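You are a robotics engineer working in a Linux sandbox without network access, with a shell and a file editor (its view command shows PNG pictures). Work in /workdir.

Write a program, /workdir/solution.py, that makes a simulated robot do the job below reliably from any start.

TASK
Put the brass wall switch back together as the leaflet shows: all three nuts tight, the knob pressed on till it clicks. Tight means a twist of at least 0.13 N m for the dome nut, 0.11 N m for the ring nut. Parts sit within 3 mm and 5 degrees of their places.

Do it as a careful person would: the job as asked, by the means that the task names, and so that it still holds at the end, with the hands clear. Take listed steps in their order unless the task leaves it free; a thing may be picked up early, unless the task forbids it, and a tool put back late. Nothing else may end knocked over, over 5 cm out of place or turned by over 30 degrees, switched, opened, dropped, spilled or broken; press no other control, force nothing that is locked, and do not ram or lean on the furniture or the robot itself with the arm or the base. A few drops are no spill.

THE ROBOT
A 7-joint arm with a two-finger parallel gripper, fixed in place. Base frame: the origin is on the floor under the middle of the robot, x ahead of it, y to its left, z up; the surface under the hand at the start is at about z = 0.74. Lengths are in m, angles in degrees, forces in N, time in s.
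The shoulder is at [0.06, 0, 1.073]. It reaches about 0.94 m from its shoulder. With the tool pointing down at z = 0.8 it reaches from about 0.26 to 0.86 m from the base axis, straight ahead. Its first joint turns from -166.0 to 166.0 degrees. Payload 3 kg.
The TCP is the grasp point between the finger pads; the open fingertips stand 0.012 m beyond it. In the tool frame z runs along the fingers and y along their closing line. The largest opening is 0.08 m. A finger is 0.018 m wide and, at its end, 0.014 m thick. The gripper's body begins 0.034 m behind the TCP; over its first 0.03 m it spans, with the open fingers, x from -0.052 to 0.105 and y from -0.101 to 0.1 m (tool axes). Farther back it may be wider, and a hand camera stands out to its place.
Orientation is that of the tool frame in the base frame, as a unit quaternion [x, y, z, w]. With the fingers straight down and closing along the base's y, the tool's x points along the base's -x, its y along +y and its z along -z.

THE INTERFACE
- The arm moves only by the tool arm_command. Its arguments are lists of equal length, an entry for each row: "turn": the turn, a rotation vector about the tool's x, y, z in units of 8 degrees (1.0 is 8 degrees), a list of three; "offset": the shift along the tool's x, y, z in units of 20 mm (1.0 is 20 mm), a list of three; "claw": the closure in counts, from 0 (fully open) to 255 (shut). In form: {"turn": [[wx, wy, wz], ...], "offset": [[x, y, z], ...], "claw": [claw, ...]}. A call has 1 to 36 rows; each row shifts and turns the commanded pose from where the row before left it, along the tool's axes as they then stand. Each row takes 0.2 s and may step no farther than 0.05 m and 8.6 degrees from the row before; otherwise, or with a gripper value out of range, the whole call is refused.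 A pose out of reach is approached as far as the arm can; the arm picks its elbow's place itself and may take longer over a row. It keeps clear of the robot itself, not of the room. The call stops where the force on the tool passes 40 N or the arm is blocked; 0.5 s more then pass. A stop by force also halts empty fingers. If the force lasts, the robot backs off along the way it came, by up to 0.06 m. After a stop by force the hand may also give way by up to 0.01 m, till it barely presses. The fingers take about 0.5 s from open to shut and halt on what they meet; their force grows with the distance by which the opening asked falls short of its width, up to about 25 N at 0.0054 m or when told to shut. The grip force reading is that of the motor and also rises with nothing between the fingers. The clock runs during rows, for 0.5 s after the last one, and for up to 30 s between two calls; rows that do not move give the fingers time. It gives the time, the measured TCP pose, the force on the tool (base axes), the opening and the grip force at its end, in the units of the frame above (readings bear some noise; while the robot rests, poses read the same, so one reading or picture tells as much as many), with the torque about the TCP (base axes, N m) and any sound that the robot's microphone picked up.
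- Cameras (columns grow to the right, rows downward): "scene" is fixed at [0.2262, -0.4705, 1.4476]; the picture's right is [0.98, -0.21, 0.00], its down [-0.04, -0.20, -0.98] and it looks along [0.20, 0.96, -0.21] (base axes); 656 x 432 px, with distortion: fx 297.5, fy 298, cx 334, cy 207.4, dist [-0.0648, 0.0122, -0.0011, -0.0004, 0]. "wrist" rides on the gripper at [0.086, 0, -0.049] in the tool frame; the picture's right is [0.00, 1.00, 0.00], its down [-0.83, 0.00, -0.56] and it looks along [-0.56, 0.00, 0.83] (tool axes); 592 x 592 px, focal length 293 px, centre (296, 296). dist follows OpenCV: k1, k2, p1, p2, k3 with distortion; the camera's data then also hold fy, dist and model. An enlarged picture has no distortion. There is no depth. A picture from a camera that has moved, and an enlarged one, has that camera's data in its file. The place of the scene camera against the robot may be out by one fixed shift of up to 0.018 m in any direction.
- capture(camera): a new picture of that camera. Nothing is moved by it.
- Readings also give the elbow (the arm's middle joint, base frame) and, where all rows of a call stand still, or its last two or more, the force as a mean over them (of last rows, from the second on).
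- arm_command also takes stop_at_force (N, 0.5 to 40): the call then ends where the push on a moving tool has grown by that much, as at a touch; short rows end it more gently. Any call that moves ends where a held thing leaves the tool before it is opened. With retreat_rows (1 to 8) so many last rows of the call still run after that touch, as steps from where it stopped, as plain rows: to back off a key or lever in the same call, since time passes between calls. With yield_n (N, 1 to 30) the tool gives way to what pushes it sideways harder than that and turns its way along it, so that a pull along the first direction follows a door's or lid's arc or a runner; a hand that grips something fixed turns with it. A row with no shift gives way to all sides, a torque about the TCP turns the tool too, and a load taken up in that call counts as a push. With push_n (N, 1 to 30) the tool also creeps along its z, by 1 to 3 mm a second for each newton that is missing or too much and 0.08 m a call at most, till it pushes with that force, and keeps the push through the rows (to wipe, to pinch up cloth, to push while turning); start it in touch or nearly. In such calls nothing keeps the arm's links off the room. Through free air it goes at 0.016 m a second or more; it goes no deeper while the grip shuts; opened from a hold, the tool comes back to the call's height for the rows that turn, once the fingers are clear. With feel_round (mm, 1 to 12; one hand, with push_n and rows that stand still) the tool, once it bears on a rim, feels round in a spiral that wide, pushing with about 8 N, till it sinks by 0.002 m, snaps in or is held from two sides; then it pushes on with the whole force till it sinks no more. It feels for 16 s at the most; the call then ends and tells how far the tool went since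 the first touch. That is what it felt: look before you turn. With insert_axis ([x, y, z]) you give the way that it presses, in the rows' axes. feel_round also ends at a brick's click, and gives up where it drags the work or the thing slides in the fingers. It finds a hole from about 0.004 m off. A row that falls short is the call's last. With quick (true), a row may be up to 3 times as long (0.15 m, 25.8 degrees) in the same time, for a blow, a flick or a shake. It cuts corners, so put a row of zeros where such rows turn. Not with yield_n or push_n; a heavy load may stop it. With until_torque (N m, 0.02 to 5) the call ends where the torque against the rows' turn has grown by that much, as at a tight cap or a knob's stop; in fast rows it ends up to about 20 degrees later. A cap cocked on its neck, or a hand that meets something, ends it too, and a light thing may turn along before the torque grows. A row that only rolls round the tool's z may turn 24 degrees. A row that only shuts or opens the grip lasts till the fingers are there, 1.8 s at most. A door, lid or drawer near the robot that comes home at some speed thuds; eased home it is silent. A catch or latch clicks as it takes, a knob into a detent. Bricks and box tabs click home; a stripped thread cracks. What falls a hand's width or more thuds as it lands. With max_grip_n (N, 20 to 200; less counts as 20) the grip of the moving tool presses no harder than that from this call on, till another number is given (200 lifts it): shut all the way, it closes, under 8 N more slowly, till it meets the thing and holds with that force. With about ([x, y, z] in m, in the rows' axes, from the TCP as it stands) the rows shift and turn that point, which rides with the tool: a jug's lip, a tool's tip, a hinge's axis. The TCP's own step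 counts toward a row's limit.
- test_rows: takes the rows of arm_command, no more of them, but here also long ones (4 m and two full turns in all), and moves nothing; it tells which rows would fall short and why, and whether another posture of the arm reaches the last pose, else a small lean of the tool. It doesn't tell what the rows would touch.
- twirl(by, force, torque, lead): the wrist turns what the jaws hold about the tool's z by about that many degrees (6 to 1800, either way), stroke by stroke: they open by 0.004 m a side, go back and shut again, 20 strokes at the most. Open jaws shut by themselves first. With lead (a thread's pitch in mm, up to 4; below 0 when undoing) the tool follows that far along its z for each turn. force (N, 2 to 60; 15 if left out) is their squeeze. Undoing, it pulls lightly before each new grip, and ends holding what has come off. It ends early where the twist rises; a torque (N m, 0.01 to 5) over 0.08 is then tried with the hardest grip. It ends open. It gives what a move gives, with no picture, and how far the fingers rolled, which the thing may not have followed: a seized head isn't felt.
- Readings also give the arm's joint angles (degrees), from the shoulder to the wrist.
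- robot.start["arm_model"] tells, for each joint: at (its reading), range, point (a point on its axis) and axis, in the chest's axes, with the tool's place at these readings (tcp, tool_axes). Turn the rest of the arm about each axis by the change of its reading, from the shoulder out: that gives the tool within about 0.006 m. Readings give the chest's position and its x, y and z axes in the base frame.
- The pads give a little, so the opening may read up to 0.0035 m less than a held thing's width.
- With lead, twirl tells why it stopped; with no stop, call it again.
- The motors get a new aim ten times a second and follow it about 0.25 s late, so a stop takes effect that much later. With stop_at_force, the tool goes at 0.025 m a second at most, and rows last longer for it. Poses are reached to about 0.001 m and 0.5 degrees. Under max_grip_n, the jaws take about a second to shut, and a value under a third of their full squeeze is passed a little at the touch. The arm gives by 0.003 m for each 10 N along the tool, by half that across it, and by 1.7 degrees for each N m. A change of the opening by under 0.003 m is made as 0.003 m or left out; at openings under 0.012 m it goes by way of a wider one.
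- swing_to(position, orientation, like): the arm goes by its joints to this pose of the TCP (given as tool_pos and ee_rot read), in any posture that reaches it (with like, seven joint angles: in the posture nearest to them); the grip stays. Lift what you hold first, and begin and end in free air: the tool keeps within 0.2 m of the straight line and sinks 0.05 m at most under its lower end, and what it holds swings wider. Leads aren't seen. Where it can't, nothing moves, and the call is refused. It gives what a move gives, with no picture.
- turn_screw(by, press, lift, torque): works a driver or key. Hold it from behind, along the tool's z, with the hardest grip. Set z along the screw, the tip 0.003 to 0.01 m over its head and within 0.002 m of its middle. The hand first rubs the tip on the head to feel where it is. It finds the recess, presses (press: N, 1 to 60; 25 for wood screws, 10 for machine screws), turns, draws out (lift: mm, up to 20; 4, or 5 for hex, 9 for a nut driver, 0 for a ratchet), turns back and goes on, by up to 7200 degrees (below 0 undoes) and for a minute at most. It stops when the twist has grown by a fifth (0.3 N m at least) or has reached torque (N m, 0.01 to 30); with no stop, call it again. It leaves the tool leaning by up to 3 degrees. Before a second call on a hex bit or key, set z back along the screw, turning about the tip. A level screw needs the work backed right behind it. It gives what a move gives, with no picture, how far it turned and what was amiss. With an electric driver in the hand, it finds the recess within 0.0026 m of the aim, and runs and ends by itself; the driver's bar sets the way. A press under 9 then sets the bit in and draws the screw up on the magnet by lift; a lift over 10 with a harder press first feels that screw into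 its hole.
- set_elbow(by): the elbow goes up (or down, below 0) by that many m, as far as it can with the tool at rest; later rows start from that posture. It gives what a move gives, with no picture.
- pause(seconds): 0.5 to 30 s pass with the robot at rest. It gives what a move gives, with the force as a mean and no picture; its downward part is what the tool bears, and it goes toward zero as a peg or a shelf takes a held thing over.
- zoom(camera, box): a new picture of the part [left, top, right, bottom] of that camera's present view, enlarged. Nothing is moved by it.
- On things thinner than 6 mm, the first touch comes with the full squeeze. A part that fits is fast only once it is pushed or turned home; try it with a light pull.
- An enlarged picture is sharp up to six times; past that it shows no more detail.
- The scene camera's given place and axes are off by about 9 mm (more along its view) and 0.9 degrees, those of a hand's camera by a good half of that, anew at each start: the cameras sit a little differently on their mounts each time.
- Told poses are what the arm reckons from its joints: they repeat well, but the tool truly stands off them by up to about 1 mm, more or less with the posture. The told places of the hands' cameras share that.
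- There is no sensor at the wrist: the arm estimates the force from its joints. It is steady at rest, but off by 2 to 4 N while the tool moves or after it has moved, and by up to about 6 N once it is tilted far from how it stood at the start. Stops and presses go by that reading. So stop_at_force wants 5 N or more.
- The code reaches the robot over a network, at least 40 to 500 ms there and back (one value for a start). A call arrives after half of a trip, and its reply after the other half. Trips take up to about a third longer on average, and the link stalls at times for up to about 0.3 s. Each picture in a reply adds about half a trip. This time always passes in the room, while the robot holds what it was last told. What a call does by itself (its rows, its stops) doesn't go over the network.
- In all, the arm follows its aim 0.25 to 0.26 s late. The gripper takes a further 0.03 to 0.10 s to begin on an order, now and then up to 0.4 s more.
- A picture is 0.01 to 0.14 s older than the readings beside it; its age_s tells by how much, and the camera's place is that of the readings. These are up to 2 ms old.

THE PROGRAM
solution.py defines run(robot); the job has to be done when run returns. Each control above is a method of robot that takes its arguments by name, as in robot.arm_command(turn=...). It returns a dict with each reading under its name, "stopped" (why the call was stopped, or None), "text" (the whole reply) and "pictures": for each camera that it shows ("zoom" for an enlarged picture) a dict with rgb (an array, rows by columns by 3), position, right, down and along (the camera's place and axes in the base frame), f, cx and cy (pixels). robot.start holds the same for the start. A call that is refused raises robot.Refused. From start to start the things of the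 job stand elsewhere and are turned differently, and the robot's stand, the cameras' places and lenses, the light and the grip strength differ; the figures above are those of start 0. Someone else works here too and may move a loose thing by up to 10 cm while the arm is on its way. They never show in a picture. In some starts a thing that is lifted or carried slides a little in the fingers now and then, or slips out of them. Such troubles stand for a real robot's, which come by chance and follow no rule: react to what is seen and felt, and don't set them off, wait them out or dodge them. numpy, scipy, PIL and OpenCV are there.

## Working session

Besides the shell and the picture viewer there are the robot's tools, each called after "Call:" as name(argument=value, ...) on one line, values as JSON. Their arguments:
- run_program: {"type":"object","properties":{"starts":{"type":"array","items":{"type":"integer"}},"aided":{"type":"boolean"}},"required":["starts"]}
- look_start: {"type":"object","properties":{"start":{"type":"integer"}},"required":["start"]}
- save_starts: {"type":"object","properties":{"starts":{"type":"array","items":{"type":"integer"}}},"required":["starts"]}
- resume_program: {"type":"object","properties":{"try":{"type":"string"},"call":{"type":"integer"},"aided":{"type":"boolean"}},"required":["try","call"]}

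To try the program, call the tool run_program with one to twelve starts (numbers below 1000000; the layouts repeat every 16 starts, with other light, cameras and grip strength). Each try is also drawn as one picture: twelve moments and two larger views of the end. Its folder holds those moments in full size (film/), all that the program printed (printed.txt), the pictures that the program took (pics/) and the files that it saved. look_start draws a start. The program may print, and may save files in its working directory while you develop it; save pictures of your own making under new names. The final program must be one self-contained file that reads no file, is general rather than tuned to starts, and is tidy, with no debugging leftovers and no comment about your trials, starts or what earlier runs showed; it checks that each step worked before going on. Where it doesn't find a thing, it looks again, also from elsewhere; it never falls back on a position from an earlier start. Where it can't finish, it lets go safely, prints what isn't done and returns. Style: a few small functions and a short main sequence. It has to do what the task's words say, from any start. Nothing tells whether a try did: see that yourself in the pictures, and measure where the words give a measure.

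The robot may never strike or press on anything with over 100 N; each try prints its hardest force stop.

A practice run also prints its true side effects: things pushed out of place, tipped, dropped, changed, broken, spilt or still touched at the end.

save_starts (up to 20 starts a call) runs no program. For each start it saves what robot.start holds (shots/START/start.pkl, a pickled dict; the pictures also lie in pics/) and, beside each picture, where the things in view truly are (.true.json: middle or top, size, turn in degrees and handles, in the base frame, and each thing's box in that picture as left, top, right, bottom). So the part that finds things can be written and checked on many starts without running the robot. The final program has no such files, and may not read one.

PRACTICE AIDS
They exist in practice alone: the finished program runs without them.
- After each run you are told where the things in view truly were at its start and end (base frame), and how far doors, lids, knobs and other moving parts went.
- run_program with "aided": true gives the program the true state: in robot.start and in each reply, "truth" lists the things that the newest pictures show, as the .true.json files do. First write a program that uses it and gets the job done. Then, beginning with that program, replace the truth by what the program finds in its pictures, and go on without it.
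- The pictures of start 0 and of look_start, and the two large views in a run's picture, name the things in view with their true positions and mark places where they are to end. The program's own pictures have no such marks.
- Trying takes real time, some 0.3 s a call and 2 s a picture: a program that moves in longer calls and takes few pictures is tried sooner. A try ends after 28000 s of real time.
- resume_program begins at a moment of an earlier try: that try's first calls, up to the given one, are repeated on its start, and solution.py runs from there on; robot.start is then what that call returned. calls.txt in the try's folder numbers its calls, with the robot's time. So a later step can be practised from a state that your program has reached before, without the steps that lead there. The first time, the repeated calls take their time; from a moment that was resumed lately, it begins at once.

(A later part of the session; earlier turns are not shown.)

```bash
cd /workdir && ls -la . src dev && cat dev/build.sh && wc -l src/* && cat src/00_head.py src/10_geometry.py src/20_parts.py
```

```text
.:
total 60
drwxr-xr-x 10 agent agent  4096 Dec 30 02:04 .
drwxr-xr-x 22 root  root   4096 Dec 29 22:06 ..
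drwxr-xr-x  2 agent agent  4096 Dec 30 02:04 data
drwxr-xr-x  2 agent agent  4096 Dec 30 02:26 dev
drwxr-xr-x  2 agent agent  4096 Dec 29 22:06 pics
drwxr-xr-x 32 agent agent  4096 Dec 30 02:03 runs
drwxr-xr-x 18 agent agent  4096 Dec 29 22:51 shots
-rw-r--r--  1 agent agent 20304 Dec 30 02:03 solution.py
drwxr-xr-x  2 agent agent  4096 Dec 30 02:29 src
drwxr-xr-x  3 agent agent  4096 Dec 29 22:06 start0
drwxr-xr-x  2 agent agent  4096 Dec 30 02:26 tmp

dev:
total 124
drwxr-xr-x  2 agent agent 4096 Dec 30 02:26 .
drwxr-xr-x 10 agent agent 4096 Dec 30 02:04 ..
-rwxr-xr-x  1 agent agent  165 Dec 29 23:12 build.sh
-rw-r--r--  1 agent agent 2263 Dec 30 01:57 c1.py
-rw-r--r--  1 agent agent 1442 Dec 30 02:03 c2.py
-rw-r--r--  1 agent agent 3615 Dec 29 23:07 cal0.py
-rw-r--r--  1 agent agent  560 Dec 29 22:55 e1.py
-rw-r--r--  1 agent agent 1135 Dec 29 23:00 e2.py
-rw-r--r--  1 agent agent 2180 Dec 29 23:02 e3.py
-rw-r--r--  1 agent agent 1119 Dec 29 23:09 e4.py
-rw-r--r--  1 agent agent 1260 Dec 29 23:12 e5.py
-rw-r--r--  1 agent agent  970 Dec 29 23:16 e6.py
-rw-r--r--  1 agent agent 1152 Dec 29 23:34 e7.py
-rw-r--r--  1 agent agent 1605 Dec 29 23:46 e8.py
-rw-r--r--  1 agent agent 1622 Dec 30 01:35 e9.py
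-rw-r--r--  1 agent agent 7136 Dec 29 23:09 geo.py
-rw-r--r--  1 agent agent 4005 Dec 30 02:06 layouts.py
-rw-r--r--  1 agent agent 3696 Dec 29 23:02 lib0.py
-rw-r--r--  1 agent agent 5839 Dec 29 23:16 lib1.py
-rw-r--r--  1 agent agent  795 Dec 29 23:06 mont.py
-rw-r--r--  1 agent agent  585 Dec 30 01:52 t1.py
-rw-r--r--  1 agent agent  898 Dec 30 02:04 t2.py
-rw-r--r--  1 agent agent 2060 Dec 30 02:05 t3.py
-rw-r--r--  1 agent agent  907 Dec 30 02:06 t4.py
-rw-r--r--  1 agent agent 2024 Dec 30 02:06 t5.py
-rw-r--r--  1 agent agent 1591 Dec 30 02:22 t6.py
-rw-r--r--  1 agent agent 1316 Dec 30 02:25 t7.py
-rw-r--r--  1 agent agent 1291 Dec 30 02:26 t8.py
-rw-r--r--  1 agent agent  376 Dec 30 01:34 truth.py

src:
total 68
drwxr-xr-x  2 agent agent 4096 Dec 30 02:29 .
drwxr-xr-x 10 agent agent 4096 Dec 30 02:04 ..
-rw-r--r--  1 agent agent  276 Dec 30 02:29 00_head.py
-rw-r--r--  1 agent agent 2999 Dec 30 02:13 10_geometry.py
-rw-r--r--  1 agent agent 3015 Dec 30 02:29 20_parts.py
-rw-r--r--  1 agent agent 6047 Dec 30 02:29 30_vision.py
-rw-r--r--  1 agent agent 4424 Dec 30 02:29 35_search.py
-rw-r--r--  1 agent agent 4789 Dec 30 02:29 40_hand.py
-rw-r--r--  1 agent agent 4339 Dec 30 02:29 45_room.py
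-rw-r--r--  1 agent agent 6454 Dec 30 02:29 50_bench.py
-rw-r--r--  1 agent agent 5240 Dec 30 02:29 60_handling.py
#!/bin/bash
# usage: build.sh out files...
out=$1; shift; : > $out; first=1
for f in "$@"; do [ $first = 1 ] || printf '\n\n' >> $out; first=0; cat $f >> $out; done
    8 src/00_head.py
   90 src/10_geometry.py
   83 src/20_parts.py
  116 src/30_vision.py
   74 src/35_search.py
  101 src/40_hand.py
   79 src/45_room.py
  134 src/50_bench.py
  107 src/60_handling.py
  792 total
"""Puts the brass wall switch together: grid, four modules, cover plate, three nuts, knob."""
from dataclasses import dataclass

import cv2
import numpy as np
from numpy.linalg import inv, norm
from scipy.spatial import ConvexHull
from scipy.spatial.transform import Rotation
MM = 0.001


def shift(x=0.0, y=0.0, z=0.0):
    pose = np.eye(4)
    pose[:3, 3] = x, y, z
    return pose


def turn(x=0.0, y=0.0, z=0.0):
    """The pose of a rotation vector, in degrees."""
    pose = np.eye(4)
    pose[:3, :3] = cv2.Rodrigues(np.radians([x, y, z], dtype=float))[0]
    return pose


def nudge(step):
    """The pose of a small step: a shift in mm and a rotation vector in degrees."""
    return shift(*np.multiply(step[:3], MM)) @ turn(*step[3:])


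def step_between(start, end):
    """The step, as nudge takes it, that leads from one pose to another."""
    change = inv(start) @ end
    return np.r_[change[:3, 3] / MM, Rotation.from_matrix(change[:3, :3]).as_rotvec(degrees=True)]


def apply(pose, points):
    return np.asarray(points) @ pose[:3, :3].T + pose[:3, 3]


def heading(pose):
    return np.degrees(np.arctan2(pose[1, 0], pose[0, 0]))


def wrap(angle, period=360.0):
    return (angle + period / 2) % period - period / 2


def upright(pose, z):
    return shift(*pose[:2, 3], z) @ turn(z=heading(pose))


def lattice(xs, ys, z):
    return np.stack(np.broadcast_arrays(xs, ys[:, None], z), -1)


def rectangle(length, width, z, x=0.0):
    return MM * np.array([[x + i * length / 2, j * width / 2, z] for i, j in ((1, 1), (-1, 1), (-1, -1), (1, -1))])


def circle(diameter, z, x=0.0, y=0.0):
    angles = np.linspace(0, 2 * np.pi, 24, endpoint=False)
    return MM * np.c_[x + diameter / 2 * np.cos(angles), y + diameter / 2 * np.sin(angles), np.full(24, z)]


def sides(corners):
    return np.stack([corners, np.roll(corners, -1, 0)], 1)


def half_spaces(corners):
    return np.unique(ConvexHull(corners).equations.round(7), axis=0)


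class Shape:
    """A rigid thing as convex solids, the edges that show on it and points on its surface. Its origin is the
    middle of its foot; measures are given in mm."""

    def __init__(self):
        self.solids, self.rounds, self.edges, self.points = [], [], np.zeros((0, 2, 3)), np.zeros((0, 3))

    def solid(self, corners, points):
        self.solids.append(half_spaces(corners))
        self.points = np.vstack([self.points, corners, points])
        return self

    def marks(self, *loops):
        self.edges = np.concatenate([self.edges] + [sides(loop) for loop in loops])
        return self

    def block(self, length, width, bottom, top, taper=0.0):
        low, high = rectangle(length, width, bottom), rectangle(length - 2 * taper, width - 2 * taper, top)
        self.edges = np.concatenate([self.edges, np.stack([low, high], 1)])
        xs, ys = (np.linspace(-half, half, int(half / 0.003) + 2) for half in high[0, :2])
        return self.marks(low, high).solid(np.vstack([low, high]), lattice(xs, ys, top * MM).reshape(-1, 3))

    def turned(self, *profile, x=0.0):
        """A round solid from its (diameter, height) pairs."""
        self.rounds.append(np.vstack([circle(diameter, z, x) for diameter, z in profile]))
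        return self.solid(self.rounds[-1], self.rounds[-1].mean(0))
STUDS = (-76.0, 76.0)
WINDOWS = (-46.5, -15.5, 15.5, 46.5)


def module():
    return Shape().block(22, 34, 1, 20).block(27, 42, 20, 28)


def strip(thickness):
    return Shape().block(176, 58, 0, thickness).marks(*(circle(6, thickness, x) for x in STUDS))


def back_box():
    box = Shape().block(220, 100, 0, 13.4).block(176.3, 58.2, 15.3, 41.8).marks(rectangle(170, 53, 42.7))
    for x in STUDS:
        box.turned((5, 42), (5, 68), (3, 70), x=x).marks(*(circle(7.3, 15, np.sign(x) * 98, y) for y in (-38, 38)))
    return box


def leaflet():
    face = MM * np.array([[210, 0, 1], [-210, 0, 1], [-210, 138, 264], [210, 138, 264]])
    points = np.linspace(np.linspace(face[0], face[1], 36), np.linspace(face[3], face[2], 36), 26).reshape(-1, 3)
    return Shape().marks(face).solid(np.vstack([face, face + (0, 2 * MM, -MM)]), points)


SHAPES = {
    "box": back_box(),
    "leaflet": leaflet(),
    "grid": strip(8).marks(*(rectangle(23, 35, 8, x) for x in WINDOWS)),
    "plate": strip(12).marks(*(rectangle(17.4, 29.4, 12, x) for x in WINDOWS[:2]),
                             circle(11.4, 12, WINDOWS[2]), circle(13.4, 12, WINDOWS[3])),
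    "rocker": module().block(16, 28, 28, 34.3).block(16, 28, 34.3, 37.5, taper=2),
    "dimmer": module().turned((10, 28), (10, 37), (8.5, 38)).turned((6, 38), (6, 50), (4, 51)),
    "lamp": module().turned((12, 28), (12, 33.7), (8, 36.5)).marks(circle(8, 36.5)),
    "dome": Shape().turned((17.7, 0), (17.7, 8.5), (17, 10.2), (15.5, 11.7), (13, 13), (9.6, 14.1), (5.6, 14.8), (1.2, 15)),
    "ring": Shape().turned((17.5, 0), (17.5, 8)).marks(circle(17.3, 8), circle(10.8, 8)),
    "knob": Shape().turned((26.8, 0), (26.8, 17), (24, 20)).marks(circle(24, 20)),
}

# The height at which each thing's colour is sought, and that colour against the table's.
COLOURS = {
    "box": (13, (0.62, 0.72, 0.9)),
    "grid": (8, (0.91, 0.98, 1.1)),
    "plate": (12, (0.76, 0.71, 0.52)),
    "rocker": (28, (1.2, 1.26, 1.4)),
    "lamp": (24, (1.03, 0.66, 0.7)),
    "dimmer": (24, (0.62, 0.66, 0.75)),
    "knob": (15, (0.62, 0.66, 0.75)),
    "dome": (8, (0.87, 0.81, 0.6)),
    "ring": (6, (0.8, 0.85, 0.94)),
}
ROUND = ("dome", "ring", "knob")


@dataclass(eq=False)
class Thing:
    kind: str
    pose: np.ndarray

    @property
    def shape(self):
        return SHAPES[self.kind]

    @property
    def points(self):
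        return apply(self.pose, self.shape.points)

    @property
    def solids(self):
        return [planes @ inv(self.pose) for planes in self.shape.solids]

    def crate(self, margin):
        """The corners of an upright block round the thing."""
        length, width, height = 2 * abs(self.shape.points).max(0) / MM * (1, 1, 0.5) + margin * np.array([2, 2, 1])
        return apply(self.pose, np.vstack([rectangle(length, width, 0), rectangle(length, width, height)]))


def points_of(things):
    return np.vstack([thing.points for thing in things])


def solids_of(things):
    return [solid for thing in things for solid in thing.solids]
```

```bash
cd /workdir && cat src/30_vision.py src/35_search.py src/40_hand.py
```

```text
class View:
    """A picture, with the camera's told pose, the correction to it, and what may stand in the way."""

    def __init__(self, picture, correction, blockers=()):
        axes = Rotation.from_matrix(np.c_[picture["right"], picture["down"], picture["along"]])
        self.told = shift(*picture["position"])
        self.told[:3, :3] = axes.as_matrix()
        self.correction, self.blockers = correction, list(blockers)
        self.focal, self.centre = picture["f"], np.array([picture["cx"], picture["cy"]]) - 0.5
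        self.rgb = np.asarray(picture["rgb"])
        self.tones = cv2.GaussianBlur(np.sqrt(self.rgb.astype(np.float32) + 4), (0, 0), 0.7)

    @property
    def camera(self):
        return self.told @ self.correction

    def pixels(self, local):
        return self.centre + self.focal * local[..., :2] / np.maximum(local[..., 2:], 1e-3)

    def project(self, points):
        return self.pixels(apply(inv(self.camera), points))

    def scale(self, pose):
        """Pixels to the metre at a place."""
        return self.focal / norm((self.camera - pose)[:3, 3])

    def contains(self, pixels, margin=3):
        return ((pixels > margin) & (pixels < np.array(self.rgb.shape[1::-1]) - 1 - margin)).all(-1)


def hidden(points, eye, solids):
    """Which points lie behind one of the convex solids, as seen from the eye."""
    behind = np.zeros(len(points), bool)
    for planes in solids:
        rate = (eye - points) @ planes[:, :3].T
        reach = -(points @ planes[:, :3].T + planes[:, 3] + 0.08 * MM) / np.where(abs(rate) < 1e-12, 1e-12, rate)
        behind |= np.where(rate < 0, reach, 0).max(1).clip(0) < np.where(rate >= 0, reach, 1).min(1)
    return behind


def contour(shape, pose, view, spacing=4.0):
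    """Points along the edges that the view should show: in the shape's frame, as pixels, and their normals."""
    edges = [shape.edges]
    for corners in shape.rounds:
        outline = cv2.convexHull(view.project(apply(pose, corners)).astype(np.float32), returnPoints=False)
        edges.append(sides(corners[outline.ravel()]))
    edges = np.concatenate(edges)
    ends = view.project(apply(pose, edges))
    runs = ends[:, 1] - ends[:, 0]
    lengths = np.linalg.norm(runs, axis=1).clip(1e-6, 2000)
    along = np.interp(np.arange(spacing / 2, lengths.sum(), spacing), np.r_[0, lengths.cumsum()], np.arange(len(edges) + 1))
    index, share = along.astype(int), (along % 1)[:, None]
    points = edges[index, 0] * (1 - share) + edges[index, 1] * share
    normals = runs[index, ::-1] * [1, -1] / np.linalg.norm(runs[index], axis=1, keepdims=True).clip(1e-6)
    world = apply(pose, points)
    pixels = view.project(world)
    shown = view.contains(pixels)
    solids = [planes @ inv(pose) for planes in shape.solids] + view.blockers
    shown[shown] = ~hidden(world[shown], view.camera[:3, 3], solids)
    return points[shown], pixels[shown], normals[shown]


def nearest_edges(view, pixels, normals, reach):
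    """How far along each normal the picture has its likeliest edge, and how clear that edge is (0 to 1)."""
    steps = np.arange(-reach - 1, reach + 1.01, 0.5)
    profile = 0
    for aside in (-1.5, 0, 1.5):
        spots = (pixels + aside * normals[:, ::-1] * [1, -1])[:, None] + steps[:, None] * normals[:, None]
        profile += cv2.remap(view.tones, spots.astype(np.float32), None, cv2.INTER_LINEAR, borderMode=cv2.BORDER_REPLICATE) / 3
    slope = np.linalg.norm(profile[:, 2:] - profile[:, :-2], axis=2)
    before, here, after, steps = slope[:, :-2], slope[:, 1:-1], slope[:, 2:], steps[2:-2]
    peaks = (here >= before) & (here >= after)
    best = np.arange(len(pixels)), (np.sqrt(here) * peaks * np.exp(-(steps / reach) ** 2)).argmax(1)
    fine = (before[best] - after[best]) / (before[best] - 2 * here[best] + after[best] - 1e-9)
    return steps[best[1]] + fine.clip(-1, 1) / 4, ((here[best] - 0.08) / 0.4).clip(0, 1) * peaks.any(1)


def fit(shape, pose, views, freedom, reaches=(12, 8, 5, 3, 2), camera_freedom=None):
    """Moves a shape till its edges lie on those of the views. The freedoms give the doubt in each part of a
    step (see nudge); with camera_freedom the views' correction is fitted too."""
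    doubt = np.r_[freedom, camera_freedom or []]
    step, correction = np.zeros(len(doubt)), views[0].correction

    def misses(trial):
        moved, camera = pose @ nudge(trial[:6]), correction @ nudge(trial[6:]) if camera_freedom else correction
        return np.concatenate([((view.pixels(apply(inv(view.told @ camera) @ moved, points)) - goals) * normals).sum(1)
                               for view, points, normals, goals, _ in matches])

    for reach in reaches:
        matches = []
        for view in views:
            points, pixels, normals = contour(shape, pose @ nudge(step[:6]), view)
            if len(points):
                offsets, clarity = nearest_edges(view, pixels, normals, reach)
                matches.append((view, points, normals, pixels + offsets[:, None] * normals, clarity))
        if not matches:
            break
        miss, clarity = misses(step), np.concatenate([match[-1] for match in matches])
        slopes = np.stack([(misses(step + probe) - miss) / 1e-3 for probe in np.eye(len(step)) * 1e-3], 1)
        change, stiffness = np.zeros(len(step)), 10 / doubt ** 2
        for _ in range(8):
            weighted = slopes.T * clarity / (1 + ((miss + slopes @ change) * 4 / reach) ** 2)
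            change = -np.linalg.solve(weighted @ slopes + np.diag(stiffness), weighted @ miss + stiffness * step)
        step += change
        for view in views if camera_freedom else ():
            view.correction = correction @ nudge(step[6:])
    return pose @ nudge(step[:6])


def support(shape, pose, view):
    """The share of the shape's edges that the view bears out."""
    _, pixels, normals = contour(shape, pose, view)
    if len(pixels) < 12:
        return 0.0
    offsets, clarity = nearest_edges(view, pixels, normals, 5)
    return float(np.mean(np.sqrt(clarity) * (abs(offsets) < 1.6)))
def colour_spots(kind, views, frame, area, count=1, taken=(), cell=2 * MM):
    """The places in an area (x0, x1, y0, y1) of a frame that most have a thing's colour, and how much they have it.
    Taken are the corners of things that are known."""
    height, tint = COLOURS[kind]
    xs, ys = np.arange(*area[:2], cell), np.arange(*area[2:], cell)
    spots, tint = apply(frame, lattice(xs, ys, height * MM)), np.log(tint)
    likeness, seen = np.zeros(spots.shape[:2]), 0.2
    for view in views:
        pixels, eye = view.project(spots), view.camera[:3, 3]
        shown = view.contains(pixels) & (eye[2] - spots[..., 2] > 0.6 * norm(eye - spots, axis=2))
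        shown[shown] = ~hidden(spots[shown], eye, view.blockers)
        if shown.any():
            tones = np.log(cv2.remap(view.tones, pixels.astype(np.float32), None, cv2.INTER_LINEAR)[shown])
            off = tones - np.median(tones, 0) - tint
            likeness[shown] += np.exp(-(off.mean(1) / 0.35) ** 2 - off.var(1) / tint.var() * 3)
            seen = seen + shown
    likeness = likeness / seen
    for corners in taken:
        outline = cv2.convexHull(((apply(inv(frame), corners)[:, :2] - area[::2]) / cell).astype(np.int32))
        cv2.fillConvexPoly(likeness, outline, 0)
    radius = norm(SHAPES[kind].points[:, :2], axis=1).max() / cell
    likeness, found = cv2.GaussianBlur(likeness, (0, 0), radius / 2), []
    for _ in range(count):
        row, column = np.unravel_index(likeness.argmax(), likeness.shape)
        found.append((frame @ shift(xs[column], ys[row]), likeness[row, column]))
        cv2.circle(likeness, (int(column), int(row)), int(radius + 5), 0, -1)
    return found


def edge_map(view, scale):
    """The picture's edges as vectors: the angle is twice the edge's own, the length tends to 1 with its contrast."""
    down, across = np.gradient(cv2.GaussianBlur(view.tones, (0, 0), scale / 2), 1 / scale, axis=(0, 1))
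    edges = ((across + 1j * down) ** 2).sum(2)
    return (np.dstack([edges.real, edges.imag]) / (abs(edges)[..., None] + 0.05)).astype(np.float32)


def match(shape, pose, views, span, angles, cell, plane=None):
    """Tries all shifts within a span and all the angles, in the x-y plane of a frame (its own if none is given),
    and gives the pose at which the shape's edges fit best."""
    plane = pose if plane is None else plane
    steps = np.arange(-span, span + cell / 2, cell)
    moves = lattice(steps, steps, 0).reshape(-1, 3) @ plane[:3, :3].T
    poses = [plane @ turn(z=angle) @ inv(plane) @ pose for angle in angles]
    scores = np.zeros((len(poses), len(moves)))
    for view in [view for view in views if view.contains(view.project(apply(pose, shape.points))).any()]:
        scale = cell * view.scale(pose)
        edges = edge_map(view, scale)
        for row, turned in zip(scores, poses):
            points, _, normals = contour(shape, turned, view, 2 * scale)
            if len(points):
                pixels = view.pixels(apply(inv(view.camera) @ turned, points)[:, None] + moves @ view.camera[:3, :3])
                wanted = np.c_[normals[:, 0] ** 2 - normals[:, 1] ** 2, 2 * normals.prod(1)] / (len(points) + 5)
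                row += np.einsum("ijk,ik->j", cv2.remap(edges, pixels.astype(np.float32), None, cv2.INTER_LINEAR), wanted)
    angle, move = np.unravel_index(scores.argmax(), scores.shape)
    return shift(*moves[move]) @ poses[angle]


def settle(shape, pose, views, freedom, reach):
    """Fits a shape that is within reach of its place; gives its pose and how well the views bear it out."""
    widest = max(4, reach * max(view.scale(pose) for view in views))
    pose = fit(shape, pose, views, freedom, np.geomspace(widest, 2, 6).round())
    shares = [support(shape, pose, view) for view in views]
    return pose, np.mean([share for share in shares if share] or [0])


def pin_down(kind, pose, views, angles=None):
    """The pose of a thing that stands near a place, however it is turned, and how well the views bear it out."""
    shape = SHAPES[kind]
    size = np.ptp(shape.points, axis=0)[:2].max()
    if angles is None:
        angles = [0] if kind in ROUND else np.arange(0, 360 if kind == "plate" else 180, np.degrees(7 * MM / size))
    cell = 1.5 * MM + size / 300
    pose = match(shape, pose, views, 12 * MM + size / 7, angles, cell)
    return settle(shape, pose, views, (3, 3, 0.01, 0.01, 0.01, 0.01 if kind in ROUND else 5), 1.5 * cell)
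DOWN = turn(y=180)
SHOULDER = np.array([0.06, 0.0, 1.073])
ROLL_RANGE = (-105, 195)
OPEN = 0.08
TIPS = 12 * MM


class Setback(Exception):
    """Something went wrong that another attempt may put right."""


def azimuth(pose):
    return np.degrees(np.arctan2(*(pose[:3, 3] - SHOULDER)[1::-1]))


def yaw(tool):
    """Where the hand camera looks, counted on the turn that the wrist can make."""
    middle = azimuth(tool) + np.mean(ROLL_RANGE)
    return middle + wrap(heading(tool @ turn(z=90)) - 90 - middle)


def tool_at(place, roll):
    """The tool pointing down at a place, its camera looking that many degrees left of straight out."""
    return shift(*place[:3, 3]) @ turn(z=azimuth(place) + roll) @ DOWN


def raised(tool, z):
    return shift(z=z - tool[2, 3]) @ tool


def path(start, goal, stride):
    """Poses along a straight line, turning the way that the wrist allows."""
    first, last = yaw(start), yaw(goal)
    lean, way = step_between(turn(z=-first) @ start, turn(z=-last) @ goal)[3:], (goal - start)[:3, 3]
    count = int(max(norm(way) / stride, (norm(lean) + abs(last - first)) / 8)) + 1
    return [shift(*start[:3, 3] + way * share) @ turn(z=(last - first) * share) @ shift(*-start[:3, 3]) @ start @ turn(*lean * share)
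            for share in np.linspace(0, 1, count + 1)]


def fingers(opening):
    """The corners of the fingers' tips and shanks, in the tool frame."""
    tip, shank = ((0, 12), (14.5, 12), (14.5, -8), (0, -8)), ((7, -8), (16, -4), (27, -22), (27, -34), (17, -34))
    return [np.array([(x * MM, side * (opening / 2 + y * MM), z * MM) for x in (-half, half) for y, z in outline])
            for half, outline in ((9.5, tip), (11, shank)) for side in (-1, 1)]


class Hand:
    """The gripper and its camera. The load is the part that it holds, with its pose in the tool frame."""

    def __init__(self, robot):
        self.robot, self.reply, self.load = robot, robot.start, None
        self.aim, self.asked, self.correction = self.pose, self.opening, np.eye(4)
        self.mount = inv(self.pose) @ View(robot.start["pictures"]["wrist"], self.correction).told

    @property
    def pose(self):
        return shift(*self.reply["tool_pos"]) @ turn(*Rotation.from_quat(self.reply["ee_rot"]).as_rotvec(degrees=True))

    @property
    def opening(self):
        return self.reply["grip_width"]

    def rows(self, steps, openings=None, **guard):
        """Runs steps (see nudge), each with an opening if these are given; tells whether all of them ran."""
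        steps, openings = np.array(steps, float), openings or [self.asked] * len(steps)
        self.asked = openings[-1]
        self.reply = self.robot.arm_command(offset=(steps[:, :3] / 20).tolist(), turn=(steps[:, 3:] / 8).tolist(),
                                            claw=[round(255 * (1 - min(width / OPEN, 1))) for width in openings], **guard)
        if self.load and self.opening < 4 * MM:
            self.aim, self.load = self.pose, None
            raise Setback("a part slipped out of the fingers")
        return not self.reply["stopped"]

    def move(self, goal, stride=0.04, **guard):
        """Goes straight to a pose; tells whether it got there."""
        poses = path(self.aim, goal, stride) + [goal]
        steps = [step_between(*pair) for pair in zip(poses, poses[1:])]
        free = all(self.rows(steps[first:first + 36], **guard) for first in range(0, len(steps), 36))
        miss = step_between(goal, self.pose)
        arrived = free and norm(miss[:3]) < 5 and norm(miss[3:]) < 3
        self.aim = goal @ nudge(0.3 * miss * (not guard)) if arrived else self.pose
        if not arrived and not guard: log("short", miss, self.reply["stopped"])  # DEV
        return arrived

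    def grip(self, opening):
        self.load = None
        self.rows([np.zeros(6)], [opening])

    def look(self, points=None, blockers=()):
        """A view of the points, enlarged to fit them, or else of what lies before the fingers."""
        whole = self.robot.start["pictures"]["wrist"]
        size = len(whole["rgb"])
        half, middle = size / 3, np.array([size / 2, size / 3])
        if points is not None:
            local = apply(inv(self.pose @ self.mount @ self.correction), points)
            pixels = size / 2 + whole["f"] * local[:, :2] / local[:, 2:].clip(1e-3)
            half = np.clip(np.ptp(pixels, axis=0).max() / 2 + 10, size / 12 + 1, size / 2)
            middle = np.clip((pixels.min(0) + pixels.max(0)) / 2, half, size - half)
        reply = self.robot.zoom(camera="wrist", box=np.r_[middle - half, middle + half].round().astype(int).tolist())
        own = [half_spaces(apply(self.pose, corners)) for corners in fingers(self.opening)]
        return View(reply["pictures"]["zoom"], self.correction, own + list(blockers))
```

```bash
cd /workdir && cat src/45_room.py src/50_bench.py src/60_handling.py
```

```text
# The gripper's body, its camera and the wrist with a margin, as blocks in the tool frame (low and high corner, mm).
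BODY = [[(-26, -104, -60), (26, 104, -31)], [(-35, -107, -165), (35, 107, -57)], [(-57, -25, -88), (-23, 25, -40)],
        [(66, -21, -92), (110, 21, -43)], [(23, -13, -108), (80, 13, -65)], [(-50, -50, -300), (50, 50, -110)]]
FULL_STRETCH = 0.712


def wrist(tool):
    """Where the arm's wrist joint stands for a pose of the tool."""
    toward = apply(inv(tool), SHOULDER) * (1, 1, 0)
    return apply(tool, (0, 0, -0.207) + 0.088 * toward / norm(toward))


def slack(tool):
    """How much of the arm's reach a pose leaves; below zero it can't be taken."""
    roll = yaw(tool) - azimuth(tool)
    return FULL_STRETCH - norm(wrist(tool) - SHOULDER) if ROLL_RANGE[0] <= roll <= ROLL_RANGE[1] else -1.0


def clearance(tool, opening, points, table, load=None):
    """How far the hand and its load, at a pose, stay from the points, and its body from the table."""
    half = opening / 2 / MM
    blocks = BODY + [np.sort([(-x, side * half, top), (x, side * (half + thickness), bottom)], 0)
                     for x, thickness, top, bottom in ((9.5, 14.3, -9, 12), (11, 27, -34, -6)) for side in (-1, 1)]
    blocks = np.array(blocks + ([[load.points.min(0) / MM, load.points.max(0) / MM]] if load else [])) * MM
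    local = apply(inv(tool), points[norm(points[:, :2] - tool[:2, 3], axis=1) < 0.2])[:, None]
    gap = np.maximum(blocks[:, 0] - local, local - blocks[:, 1]).max(2).min(initial=1)
    lowest = tool[2, 3] + (blocks[:len(BODY)] * tool[2, :3]).min(1).sum(1).min()
    return min(gap, lowest - table, norm(points - wrist(tool), axis=1).min() - 0.075)


@dataclass
class Grasp:
    """A way to hold a part: the tool's pose in the part's frame, the opening to come with and the width held."""
    tool: np.ndarray
    opening: float
    width: float
    direct: bool
    cost: float
    note: tuple = ()  # DEV


def holds(kind):
    """Each hold: where along the part (mm), the closing line's turn from its y, the width held, the spare opening
    and the height of the fingertips (mm), and whether the part can be fitted from this hold."""
    if kind in ("grid", "plate"):
        bar, width, tips = (0, 8, 1.7) if kind == "grid" else (-31, 13.6, 2.5)
        return ([(x, angle, 58, 10, tips, True) for x in (0, -15, 15, -30, 30) for angle in (0, 180)]
                + [(bar, angle, width, 16.5 - width, 2, False) for angle in (90, 270)])
    if kind in ROUND:
        width, tips = {"dome": (17.7, 4), "ring": (17.5, 2.5), "knob": (26.8, 6)}[kind]
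        return [(0, angle, width, spare, tips, True) for angle in range(0, 360, 15) for spare in (8, 4.5)]
    return [(0, angle, 42 if angle % 180 == 0 else 27, 8, 21.5, angle % 180 == 0) for angle in range(0, 360, 90)]


def grasps(kind, leans):
    """All holds at all the leans; a leaning tool has the low corner of its fingertips at the hold's height."""
    for x, angle, width, spare, tips, direct in holds(kind):
        for lean in leans:
            tool = turn(z=angle) @ DOWN @ turn(y=lean)
            low = np.array([-np.sign(tool[2, 0].round(6)) * 9 * MM, 0, TIPS])
            grip = tool[:3, :3] @ (low * (0.4, 0, 0.8))
            tool = shift(x * MM - grip[0], -grip[1], tips * MM - tool[2, :3] @ low) @ tool
            cost = abs(lean) / 10 + abs(x) / 10 + max(8 - spare, 0) / 1.5
            yield Grasp(tool, (width + spare) * MM, width * MM, direct and not lean, cost, (x, angle, lean, spare))


def best_grasp(part, others, leans=range(-40, 41, 8), direct=False):
    """The grasp of a part that has most room and reach to spare, and its merit; one to fit it from comes first."""
    points, best = points_of(others), (None, -np.inf)
    for grasp in grasps(part.kind, [0] if direct else leans):
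        tool = part.pose @ grasp.tool
        most = 8 + min(slack(tool) / MM, 30) / 6 - grasp.cost + 3 * grasp.direct
        if slack(tool) > 0 and most > best[1] and (grasp.direct or not direct):
            room = clearance(tool, grasp.opening, points, part.pose[2, 3]) / MM
            merit = most - 1.5 * max(5 - room, 0) - 0.3 * max(10 - room, 0)
            if room > 0.8 and merit > best[1]:
                best = grasp, merit
                grasp.note += (round(room, 1), round(slack(tool) / MM))  # DEV
    return best
TABLE = 0.74
RIM = 43 * MM
TABLE_AREA = (-0.46, 0.46, -0.24, 0.16)


class Bench:
    """What is known of the table: the things that stand or are fitted there, and the loose parts."""

    def __init__(self, box):
        self.box, self.table = box, box[2, 3]
        self.fixed, self.loose = [Thing("box", box)], []

    def others(self, part=None):
        return [thing for thing in self.fixed + self.loose if thing is not part]

    def fitted(self, kind):
        return next(thing for thing in self.fixed if thing.kind == kind)


def sight_box(view, guess):
    """The box's pose as one view has it, with a camera that may be out of place; None if it isn't there."""
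    shape = SHAPES["box"]
    guesses = [match(shape, shift(z=rise * MM) @ guess, [view], 0.03, (-3, -1.5, 0, 1.5, 3), 2 * MM) for rise in range(-18, 19, 9)]
    pose, share = max((settle(shape, pose, [view], (10, 10, 15, 1, 1, 5), 4 * MM) for pose in guesses), key=lambda pair: pair[1])
    log("sight", round(share, 2), pose[:3, 3] * 1000)  # DEV
    return pose if share > 0.6 else None


def find_box(hand):
    """Looks round for the box. Its frame has y away from the robot."""
    for bearing in azimuth(hand.pose) + np.array([-25, -55, 5, -85, 35]):
        frame = shift(*SHOULDER[:2], TABLE) @ turn(z=bearing)
        hand.move(tool_at(frame @ shift(0.56, 0, 0.35), 0))
        view = hand.look()
        for spot, _ in colour_spots("box", [view], frame, (0.45, 0.9, -0.3, 0.3), 2):
            box = sight_box(view, pin_down("box", spot, [view])[0])
            if box is not None:
                return upright(box, TABLE) @ turn(z=180 * (wrap(azimuth(box) - heading(box)) < 0))
    raise Setback("the box wasn't found")


def box_views(hand, box, stations):
    for *place, roll in stations:
        hand.move(tool_at(box @ shift(*place), roll))
        yield hand.look(Thing("box", box).crate(15))


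def feel_table(hand, box):
    """The table's height, by a light touch of both fingers on the box's rim."""
    rim = box @ shift(z=RIM + TIPS) @ DOWN
    hand.grip(0.041)
    hand.move(shift(z=0.07) @ rim)
    hand.move(shift(z=0.012) @ rim)
    touched = not hand.move(shift(z=-0.012) @ rim, MM, stop_at_force=7)
    table = hand.pose[2, 3] - RIM - TIPS
    hand.move(shift(z=0.07) @ rim)
    if not touched or abs(table - box[2, 3]) > 0.009:
        raise Setback("the box's rim wasn't felt")
    return table


def calibrate(hand):
    """Finds the box, and from views all round it how the camera sits on the hand."""
    hand.grip(OPEN)
    box = find_box(hand)
    views = list(box_views(hand, box, [(-0.17, -0.04, 0.28, -90), (0, -0.06, 0.28, 0), (0.17, -0.04, 0.28, 90), (0, 0, 0.28, 180)]))
    seen = [sight_box(view, box) for view in views]
    if any(pose is None for pose in seen):
        raise Setback("the box wasn't seen from all sides")
    box = shift(*np.mean(seen, 0)[:2, 3], TABLE) @ turn(z=heading(np.mean(seen, 0)))
    hand.correction = shift(*np.mean([(box - pose)[:3, 3] @ view.told[:3, :3] for view, pose in zip(views, seen)], 0))
    views += box_views(hand, box, [(0, 0, 0.13, roll) for roll in (180, 90, 0, -90)])
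    box = upright(box, feel_table(hand, box))
    for view in views:
        view.correction = hand.correction
    for some in (views[:4], views):
        box = fit(SHAPES["box"], box, some, (5, 5, 0.001, 0.001, 0.001, 5), (10, 7, 5, 3, 3), [10, 10, 10, 1, 1, 1])
        for view in views:
            hand.correction = view.correction = some[0].correction
    log("mount", step_between(np.eye(4), hand.correction), box[:3, 3] * 1000, heading(box), np.array([support(SHAPES["box"], box, view) for view in views]))  # DEV
    if min(support(SHAPES["box"], box, view) for view in views) < 0.5:
        raise Setback("the views of the box disagree")
    return Bench(box)


def travel(hand, bench, goal):
    """Goes up, over and down to a pose, no higher than it takes to keep clear."""
    points = points_of(bench.fixed)
    for height in bench.table + np.array([0.13, 0.18, 0.24, 0.3]):
        start, end = (raised(pose, max(pose[2, 3], height)) for pose in (hand.aim, goal))
        if min(clearance(pose, hand.opening, points, bench.table, hand.load) for pose in path(start, end, 0.02)) > 6 * MM:
            break
    for pose in (start, end, goal):
        if norm(step_between(hand.aim, pose)) > 1 and not hand.move(pose):
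            raise Setback("the arm didn't get where it was sent")


def look_round(hand, bench, height):
    hand.grip(OPEN)
    for x, y, roll in [(-0.25, -0.06, -90), (0, -0.09, 0), (-0.25, -0.06, 90), (0, 0, 180), (0.25, -0.06, 90), (0.25, -0.06, -90)]:
        travel(hand, bench, tool_at(bench.box @ shift(x, y, height), roll))
        yield hand.look()


def find_leaflet(views, box):
    pose, share = pin_down("leaflet", box @ shift(y=0.135), views, np.arange(-4, 4.1, 0.8))
    log("leaflet", step_between(box, pose)[[0, 1, 5]], round(share, 2))  # DEV
    if share < 0.4:
        raise Setback("the leaflet wasn't found")
    return Thing("leaflet", pose)


def survey(hand, bench, kinds, height=0.29):
    """Looks over the table for the leaflet and for the loose parts of these kinds, the largest first."""
    views = list(look_round(hand, bench, height))
    bench.fixed = [thing for thing in bench.fixed if thing.kind != "leaflet"]
    blockers = [thing.solids[0] for thing in bench.fixed] + bench.fitted("box").solids[1:2]
    for view in views:
        view.blockers = list(blockers)
    bench.fixed.append(find_leaflet(views, bench.box))
    bench.loose = []
    taken = [bench.fitted("box").crate(3), bench.fixed[-1].points]
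    for view in views:
        view.blockers += bench.fixed[-1].solids
    for kind in sorted(kinds, key=list(COLOURS).index):
        spots = colour_spots(kind, views, bench.box, TABLE_AREA, 4 if kind in ROUND else 2, taken)
        found = [(*pin_down(kind, spot, views), colour) for spot, colour in spots if colour > 0.7 * spots[0][1]]
        pose, share, colour = max(found, key=lambda entry: entry[1] * entry[2], default=(None, 0, 0))
        log("survey", kind, round(share, 2), round(colour, 2), share and step_between(bench.box, pose)[[0, 1, 5]].round(1), [round(a[1] * a[2], 2) for a in found])  # DEV
        if share > 0.4 and colour > 0.2:
            bench.loose.append(Thing(kind, pose))
            taken.append(bench.loose[-1].crate(2))
            for view in views:
                view.blockers.append(half_spaces(taken[-1]))
HOVER = 0.13


def check_place(hand, bench, part):
    """Looks closely at a loose part and brings its pose up to date."""
    view = hand.look(part.crate(22), solids_of(thing for thing in bench.fixed))
    pose, share = pin_down(part.kind, part.pose, [view])
    log("check", part.kind, round(share, 2), step_between(part.pose, pose)[[0, 1, 5]]); draw(view, [(part.kind, pose)], "check")  # DEV
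    if share < 0.45:
        raise Setback(f"the {part.kind} isn't where it was seen")
    part.pose = pose


def check_load(hand, blockers=()):
    """Looks at the held part and brings its pose in the fingers up to date."""
    kind, tool = hand.load.kind, hand.pose
    held = Thing(kind, tool @ hand.load.pose)
    view = hand.look(held.crate(4), blockers)
    freedom = (2, 2, 2, 2, 2, 0.01) if kind in ROUND else (3, 3, 3, 3, 3, 3)
    pose, share = settle(held.shape, held.pose, [view], np.where(abs(hand.load.pose[1, :3]) > 0.7, (0.3, 0.3, 0.3), 1.5).tolist() + np.where(abs(hand.load.pose[1, :3]) > 0.7, 2, 0.3).tolist(), 1.2 * MM)
    log("load", kind, round(share, 2), step_between(held.pose, pose), hand.opening); draw(view, [(kind, pose)], "load")  # DEV
    hand.load.pose = inv(tool) @ pose


def pick_up(hand, bench, part):
    """Takes a part from the table; tells whether it can be fitted from this grasp."""
    for look in (True, False):
        grasp, merit = best_grasp(part, bench.others(part))
        if grasp is None:
            raise Setback(f"there is no way to grasp the {part.kind}")
        tool = part.pose @ grasp.tool
        travel(hand, bench, raised(tool, bench.table + HOVER))
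        if look:
            hand.grip(OPEN)
            check_place(hand, bench, part)
    log("grasp", part.kind, grasp.note, round(merit, 1))  # DEV
    hand.grip(grasp.opening)
    hand.move(raised(tool, bench.table + 0.105))
    hand.move(shift(z=0.022) @ tool, 0.005, stop_at_force=10) and hand.move(tool, 0.002, stop_at_force=8)
    log("down", step_between(tool, hand.pose), hand.reply["stopped"] or "")  # DEV
    if hand.pose[2, 3] > tool[2, 3] + 2 * MM:
        raise Setback(f"the hand met something on its way to the {part.kind}")
    hand.grip(0)
    if abs(hand.opening - grasp.width + 0.7 * MM) > 2.5 * MM:
        raise Setback(f"the fingers closed on {hand.opening / MM:.0f} mm instead of the {part.kind}")
    held = step_between(inv(grasp.tool), inv(hand.pose) @ part.pose)
    bench.loose.remove(part)
    pose = inv(grasp.tool)
    pose[[0, 2], 3] = (inv(hand.pose) @ part.pose)[[0, 2], 3]
    hand.load = Thing(part.kind, pose)
    hand.move(shift(z=0.004) @ hand.aim, 0.002)
    return grasp.direct


def free_place(hand, bench):
    """A pose before the box where the load can be set down and then be taken as it has to be fitted."""
    held = upright(hand.pose @ hand.load.pose, bench.table)
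    others = bench.others() + bench.finished()
    points = points_of(others)
    spots = apply(bench.box, lattice(np.arange(-0.32, 0.33, 0.02), np.arange(-0.19, -0.04, 0.02), 0).reshape(-1, 3))
    for room in (20 * MM, 10 * MM, 4 * MM):
        for spot in sorted(spots, key=lambda spot: norm(spot - held[:3, 3])):
            for angle in (0, 30, -30, 60, -60, 90, -90):
                part = Thing(hand.load.kind, shift(*spot) @ turn(z=heading(held) + angle))
                tool = part.pose @ inv(hand.load.pose)
                if (slack(tool) > 0.02 and apply(inv(bench.box), part.points)[:, 1].min() > -0.225
                        and clearance(tool, hand.opening + 0.01, points, bench.table - room, hand.load) > room
                        and best_grasp(part, others, direct=True)[1] > 12):
                    return part
    raise Setback("there is no free place on the table")


def lower(hand, goal, force=7):
    """Lowers the load till it bears on something, at most a little past the goal; gives its height over the goal."""
    hand.move(shift(z=-0.003) @ goal, 0.0012, stop_at_force=force)
    return hand.pose[2, 3] - goal[2, 3]


def let_go(hand, bench, spare=7 * MM):
    """Opens a little and draws straight up."""
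    hand.grip(min(hand.opening + spare, OPEN))
    hand.move(raised(hand.aim, max(hand.aim[2, 3], bench.table + HOVER)))


def set_down(hand, bench):
    """Puts the load on a free place."""
    part, spare = free_place(hand, bench), 3.5 * MM if hand.opening < 0.015 else 7 * MM
    log("set down", part.kind, step_between(bench.box, part.pose)[[0, 1, 5]])  # DEV
    travel(hand, bench, shift(z=0.02) @ part.pose @ inv(hand.load.pose))
    check_load(hand)
    goal = part.pose @ inv(hand.load.pose)
    hand.move(shift(z=0.005) @ goal, 0.01)
    log("lowered", lower(hand, goal, 6) * 1000)  # DEV
    let_go(hand, bench, spare)
    bench.loose.append(part)


def fetch(hand, bench, kind):
    """Takes a part of this kind so that it can be fitted; one that lies awkwardly is first moved."""
    for _ in range(3):
        parts = [part for part in bench.loose if part.kind == kind]
        if not parts:
            raise Setback(f"no {kind} was found")
        if pick_up(hand, bench, max(parts, key=lambda part: best_grasp(part, bench.others(part))[1])):
            return
        set_down(hand, bench)
    raise Setback(f"the {kind} couldn't be taken upright")
```

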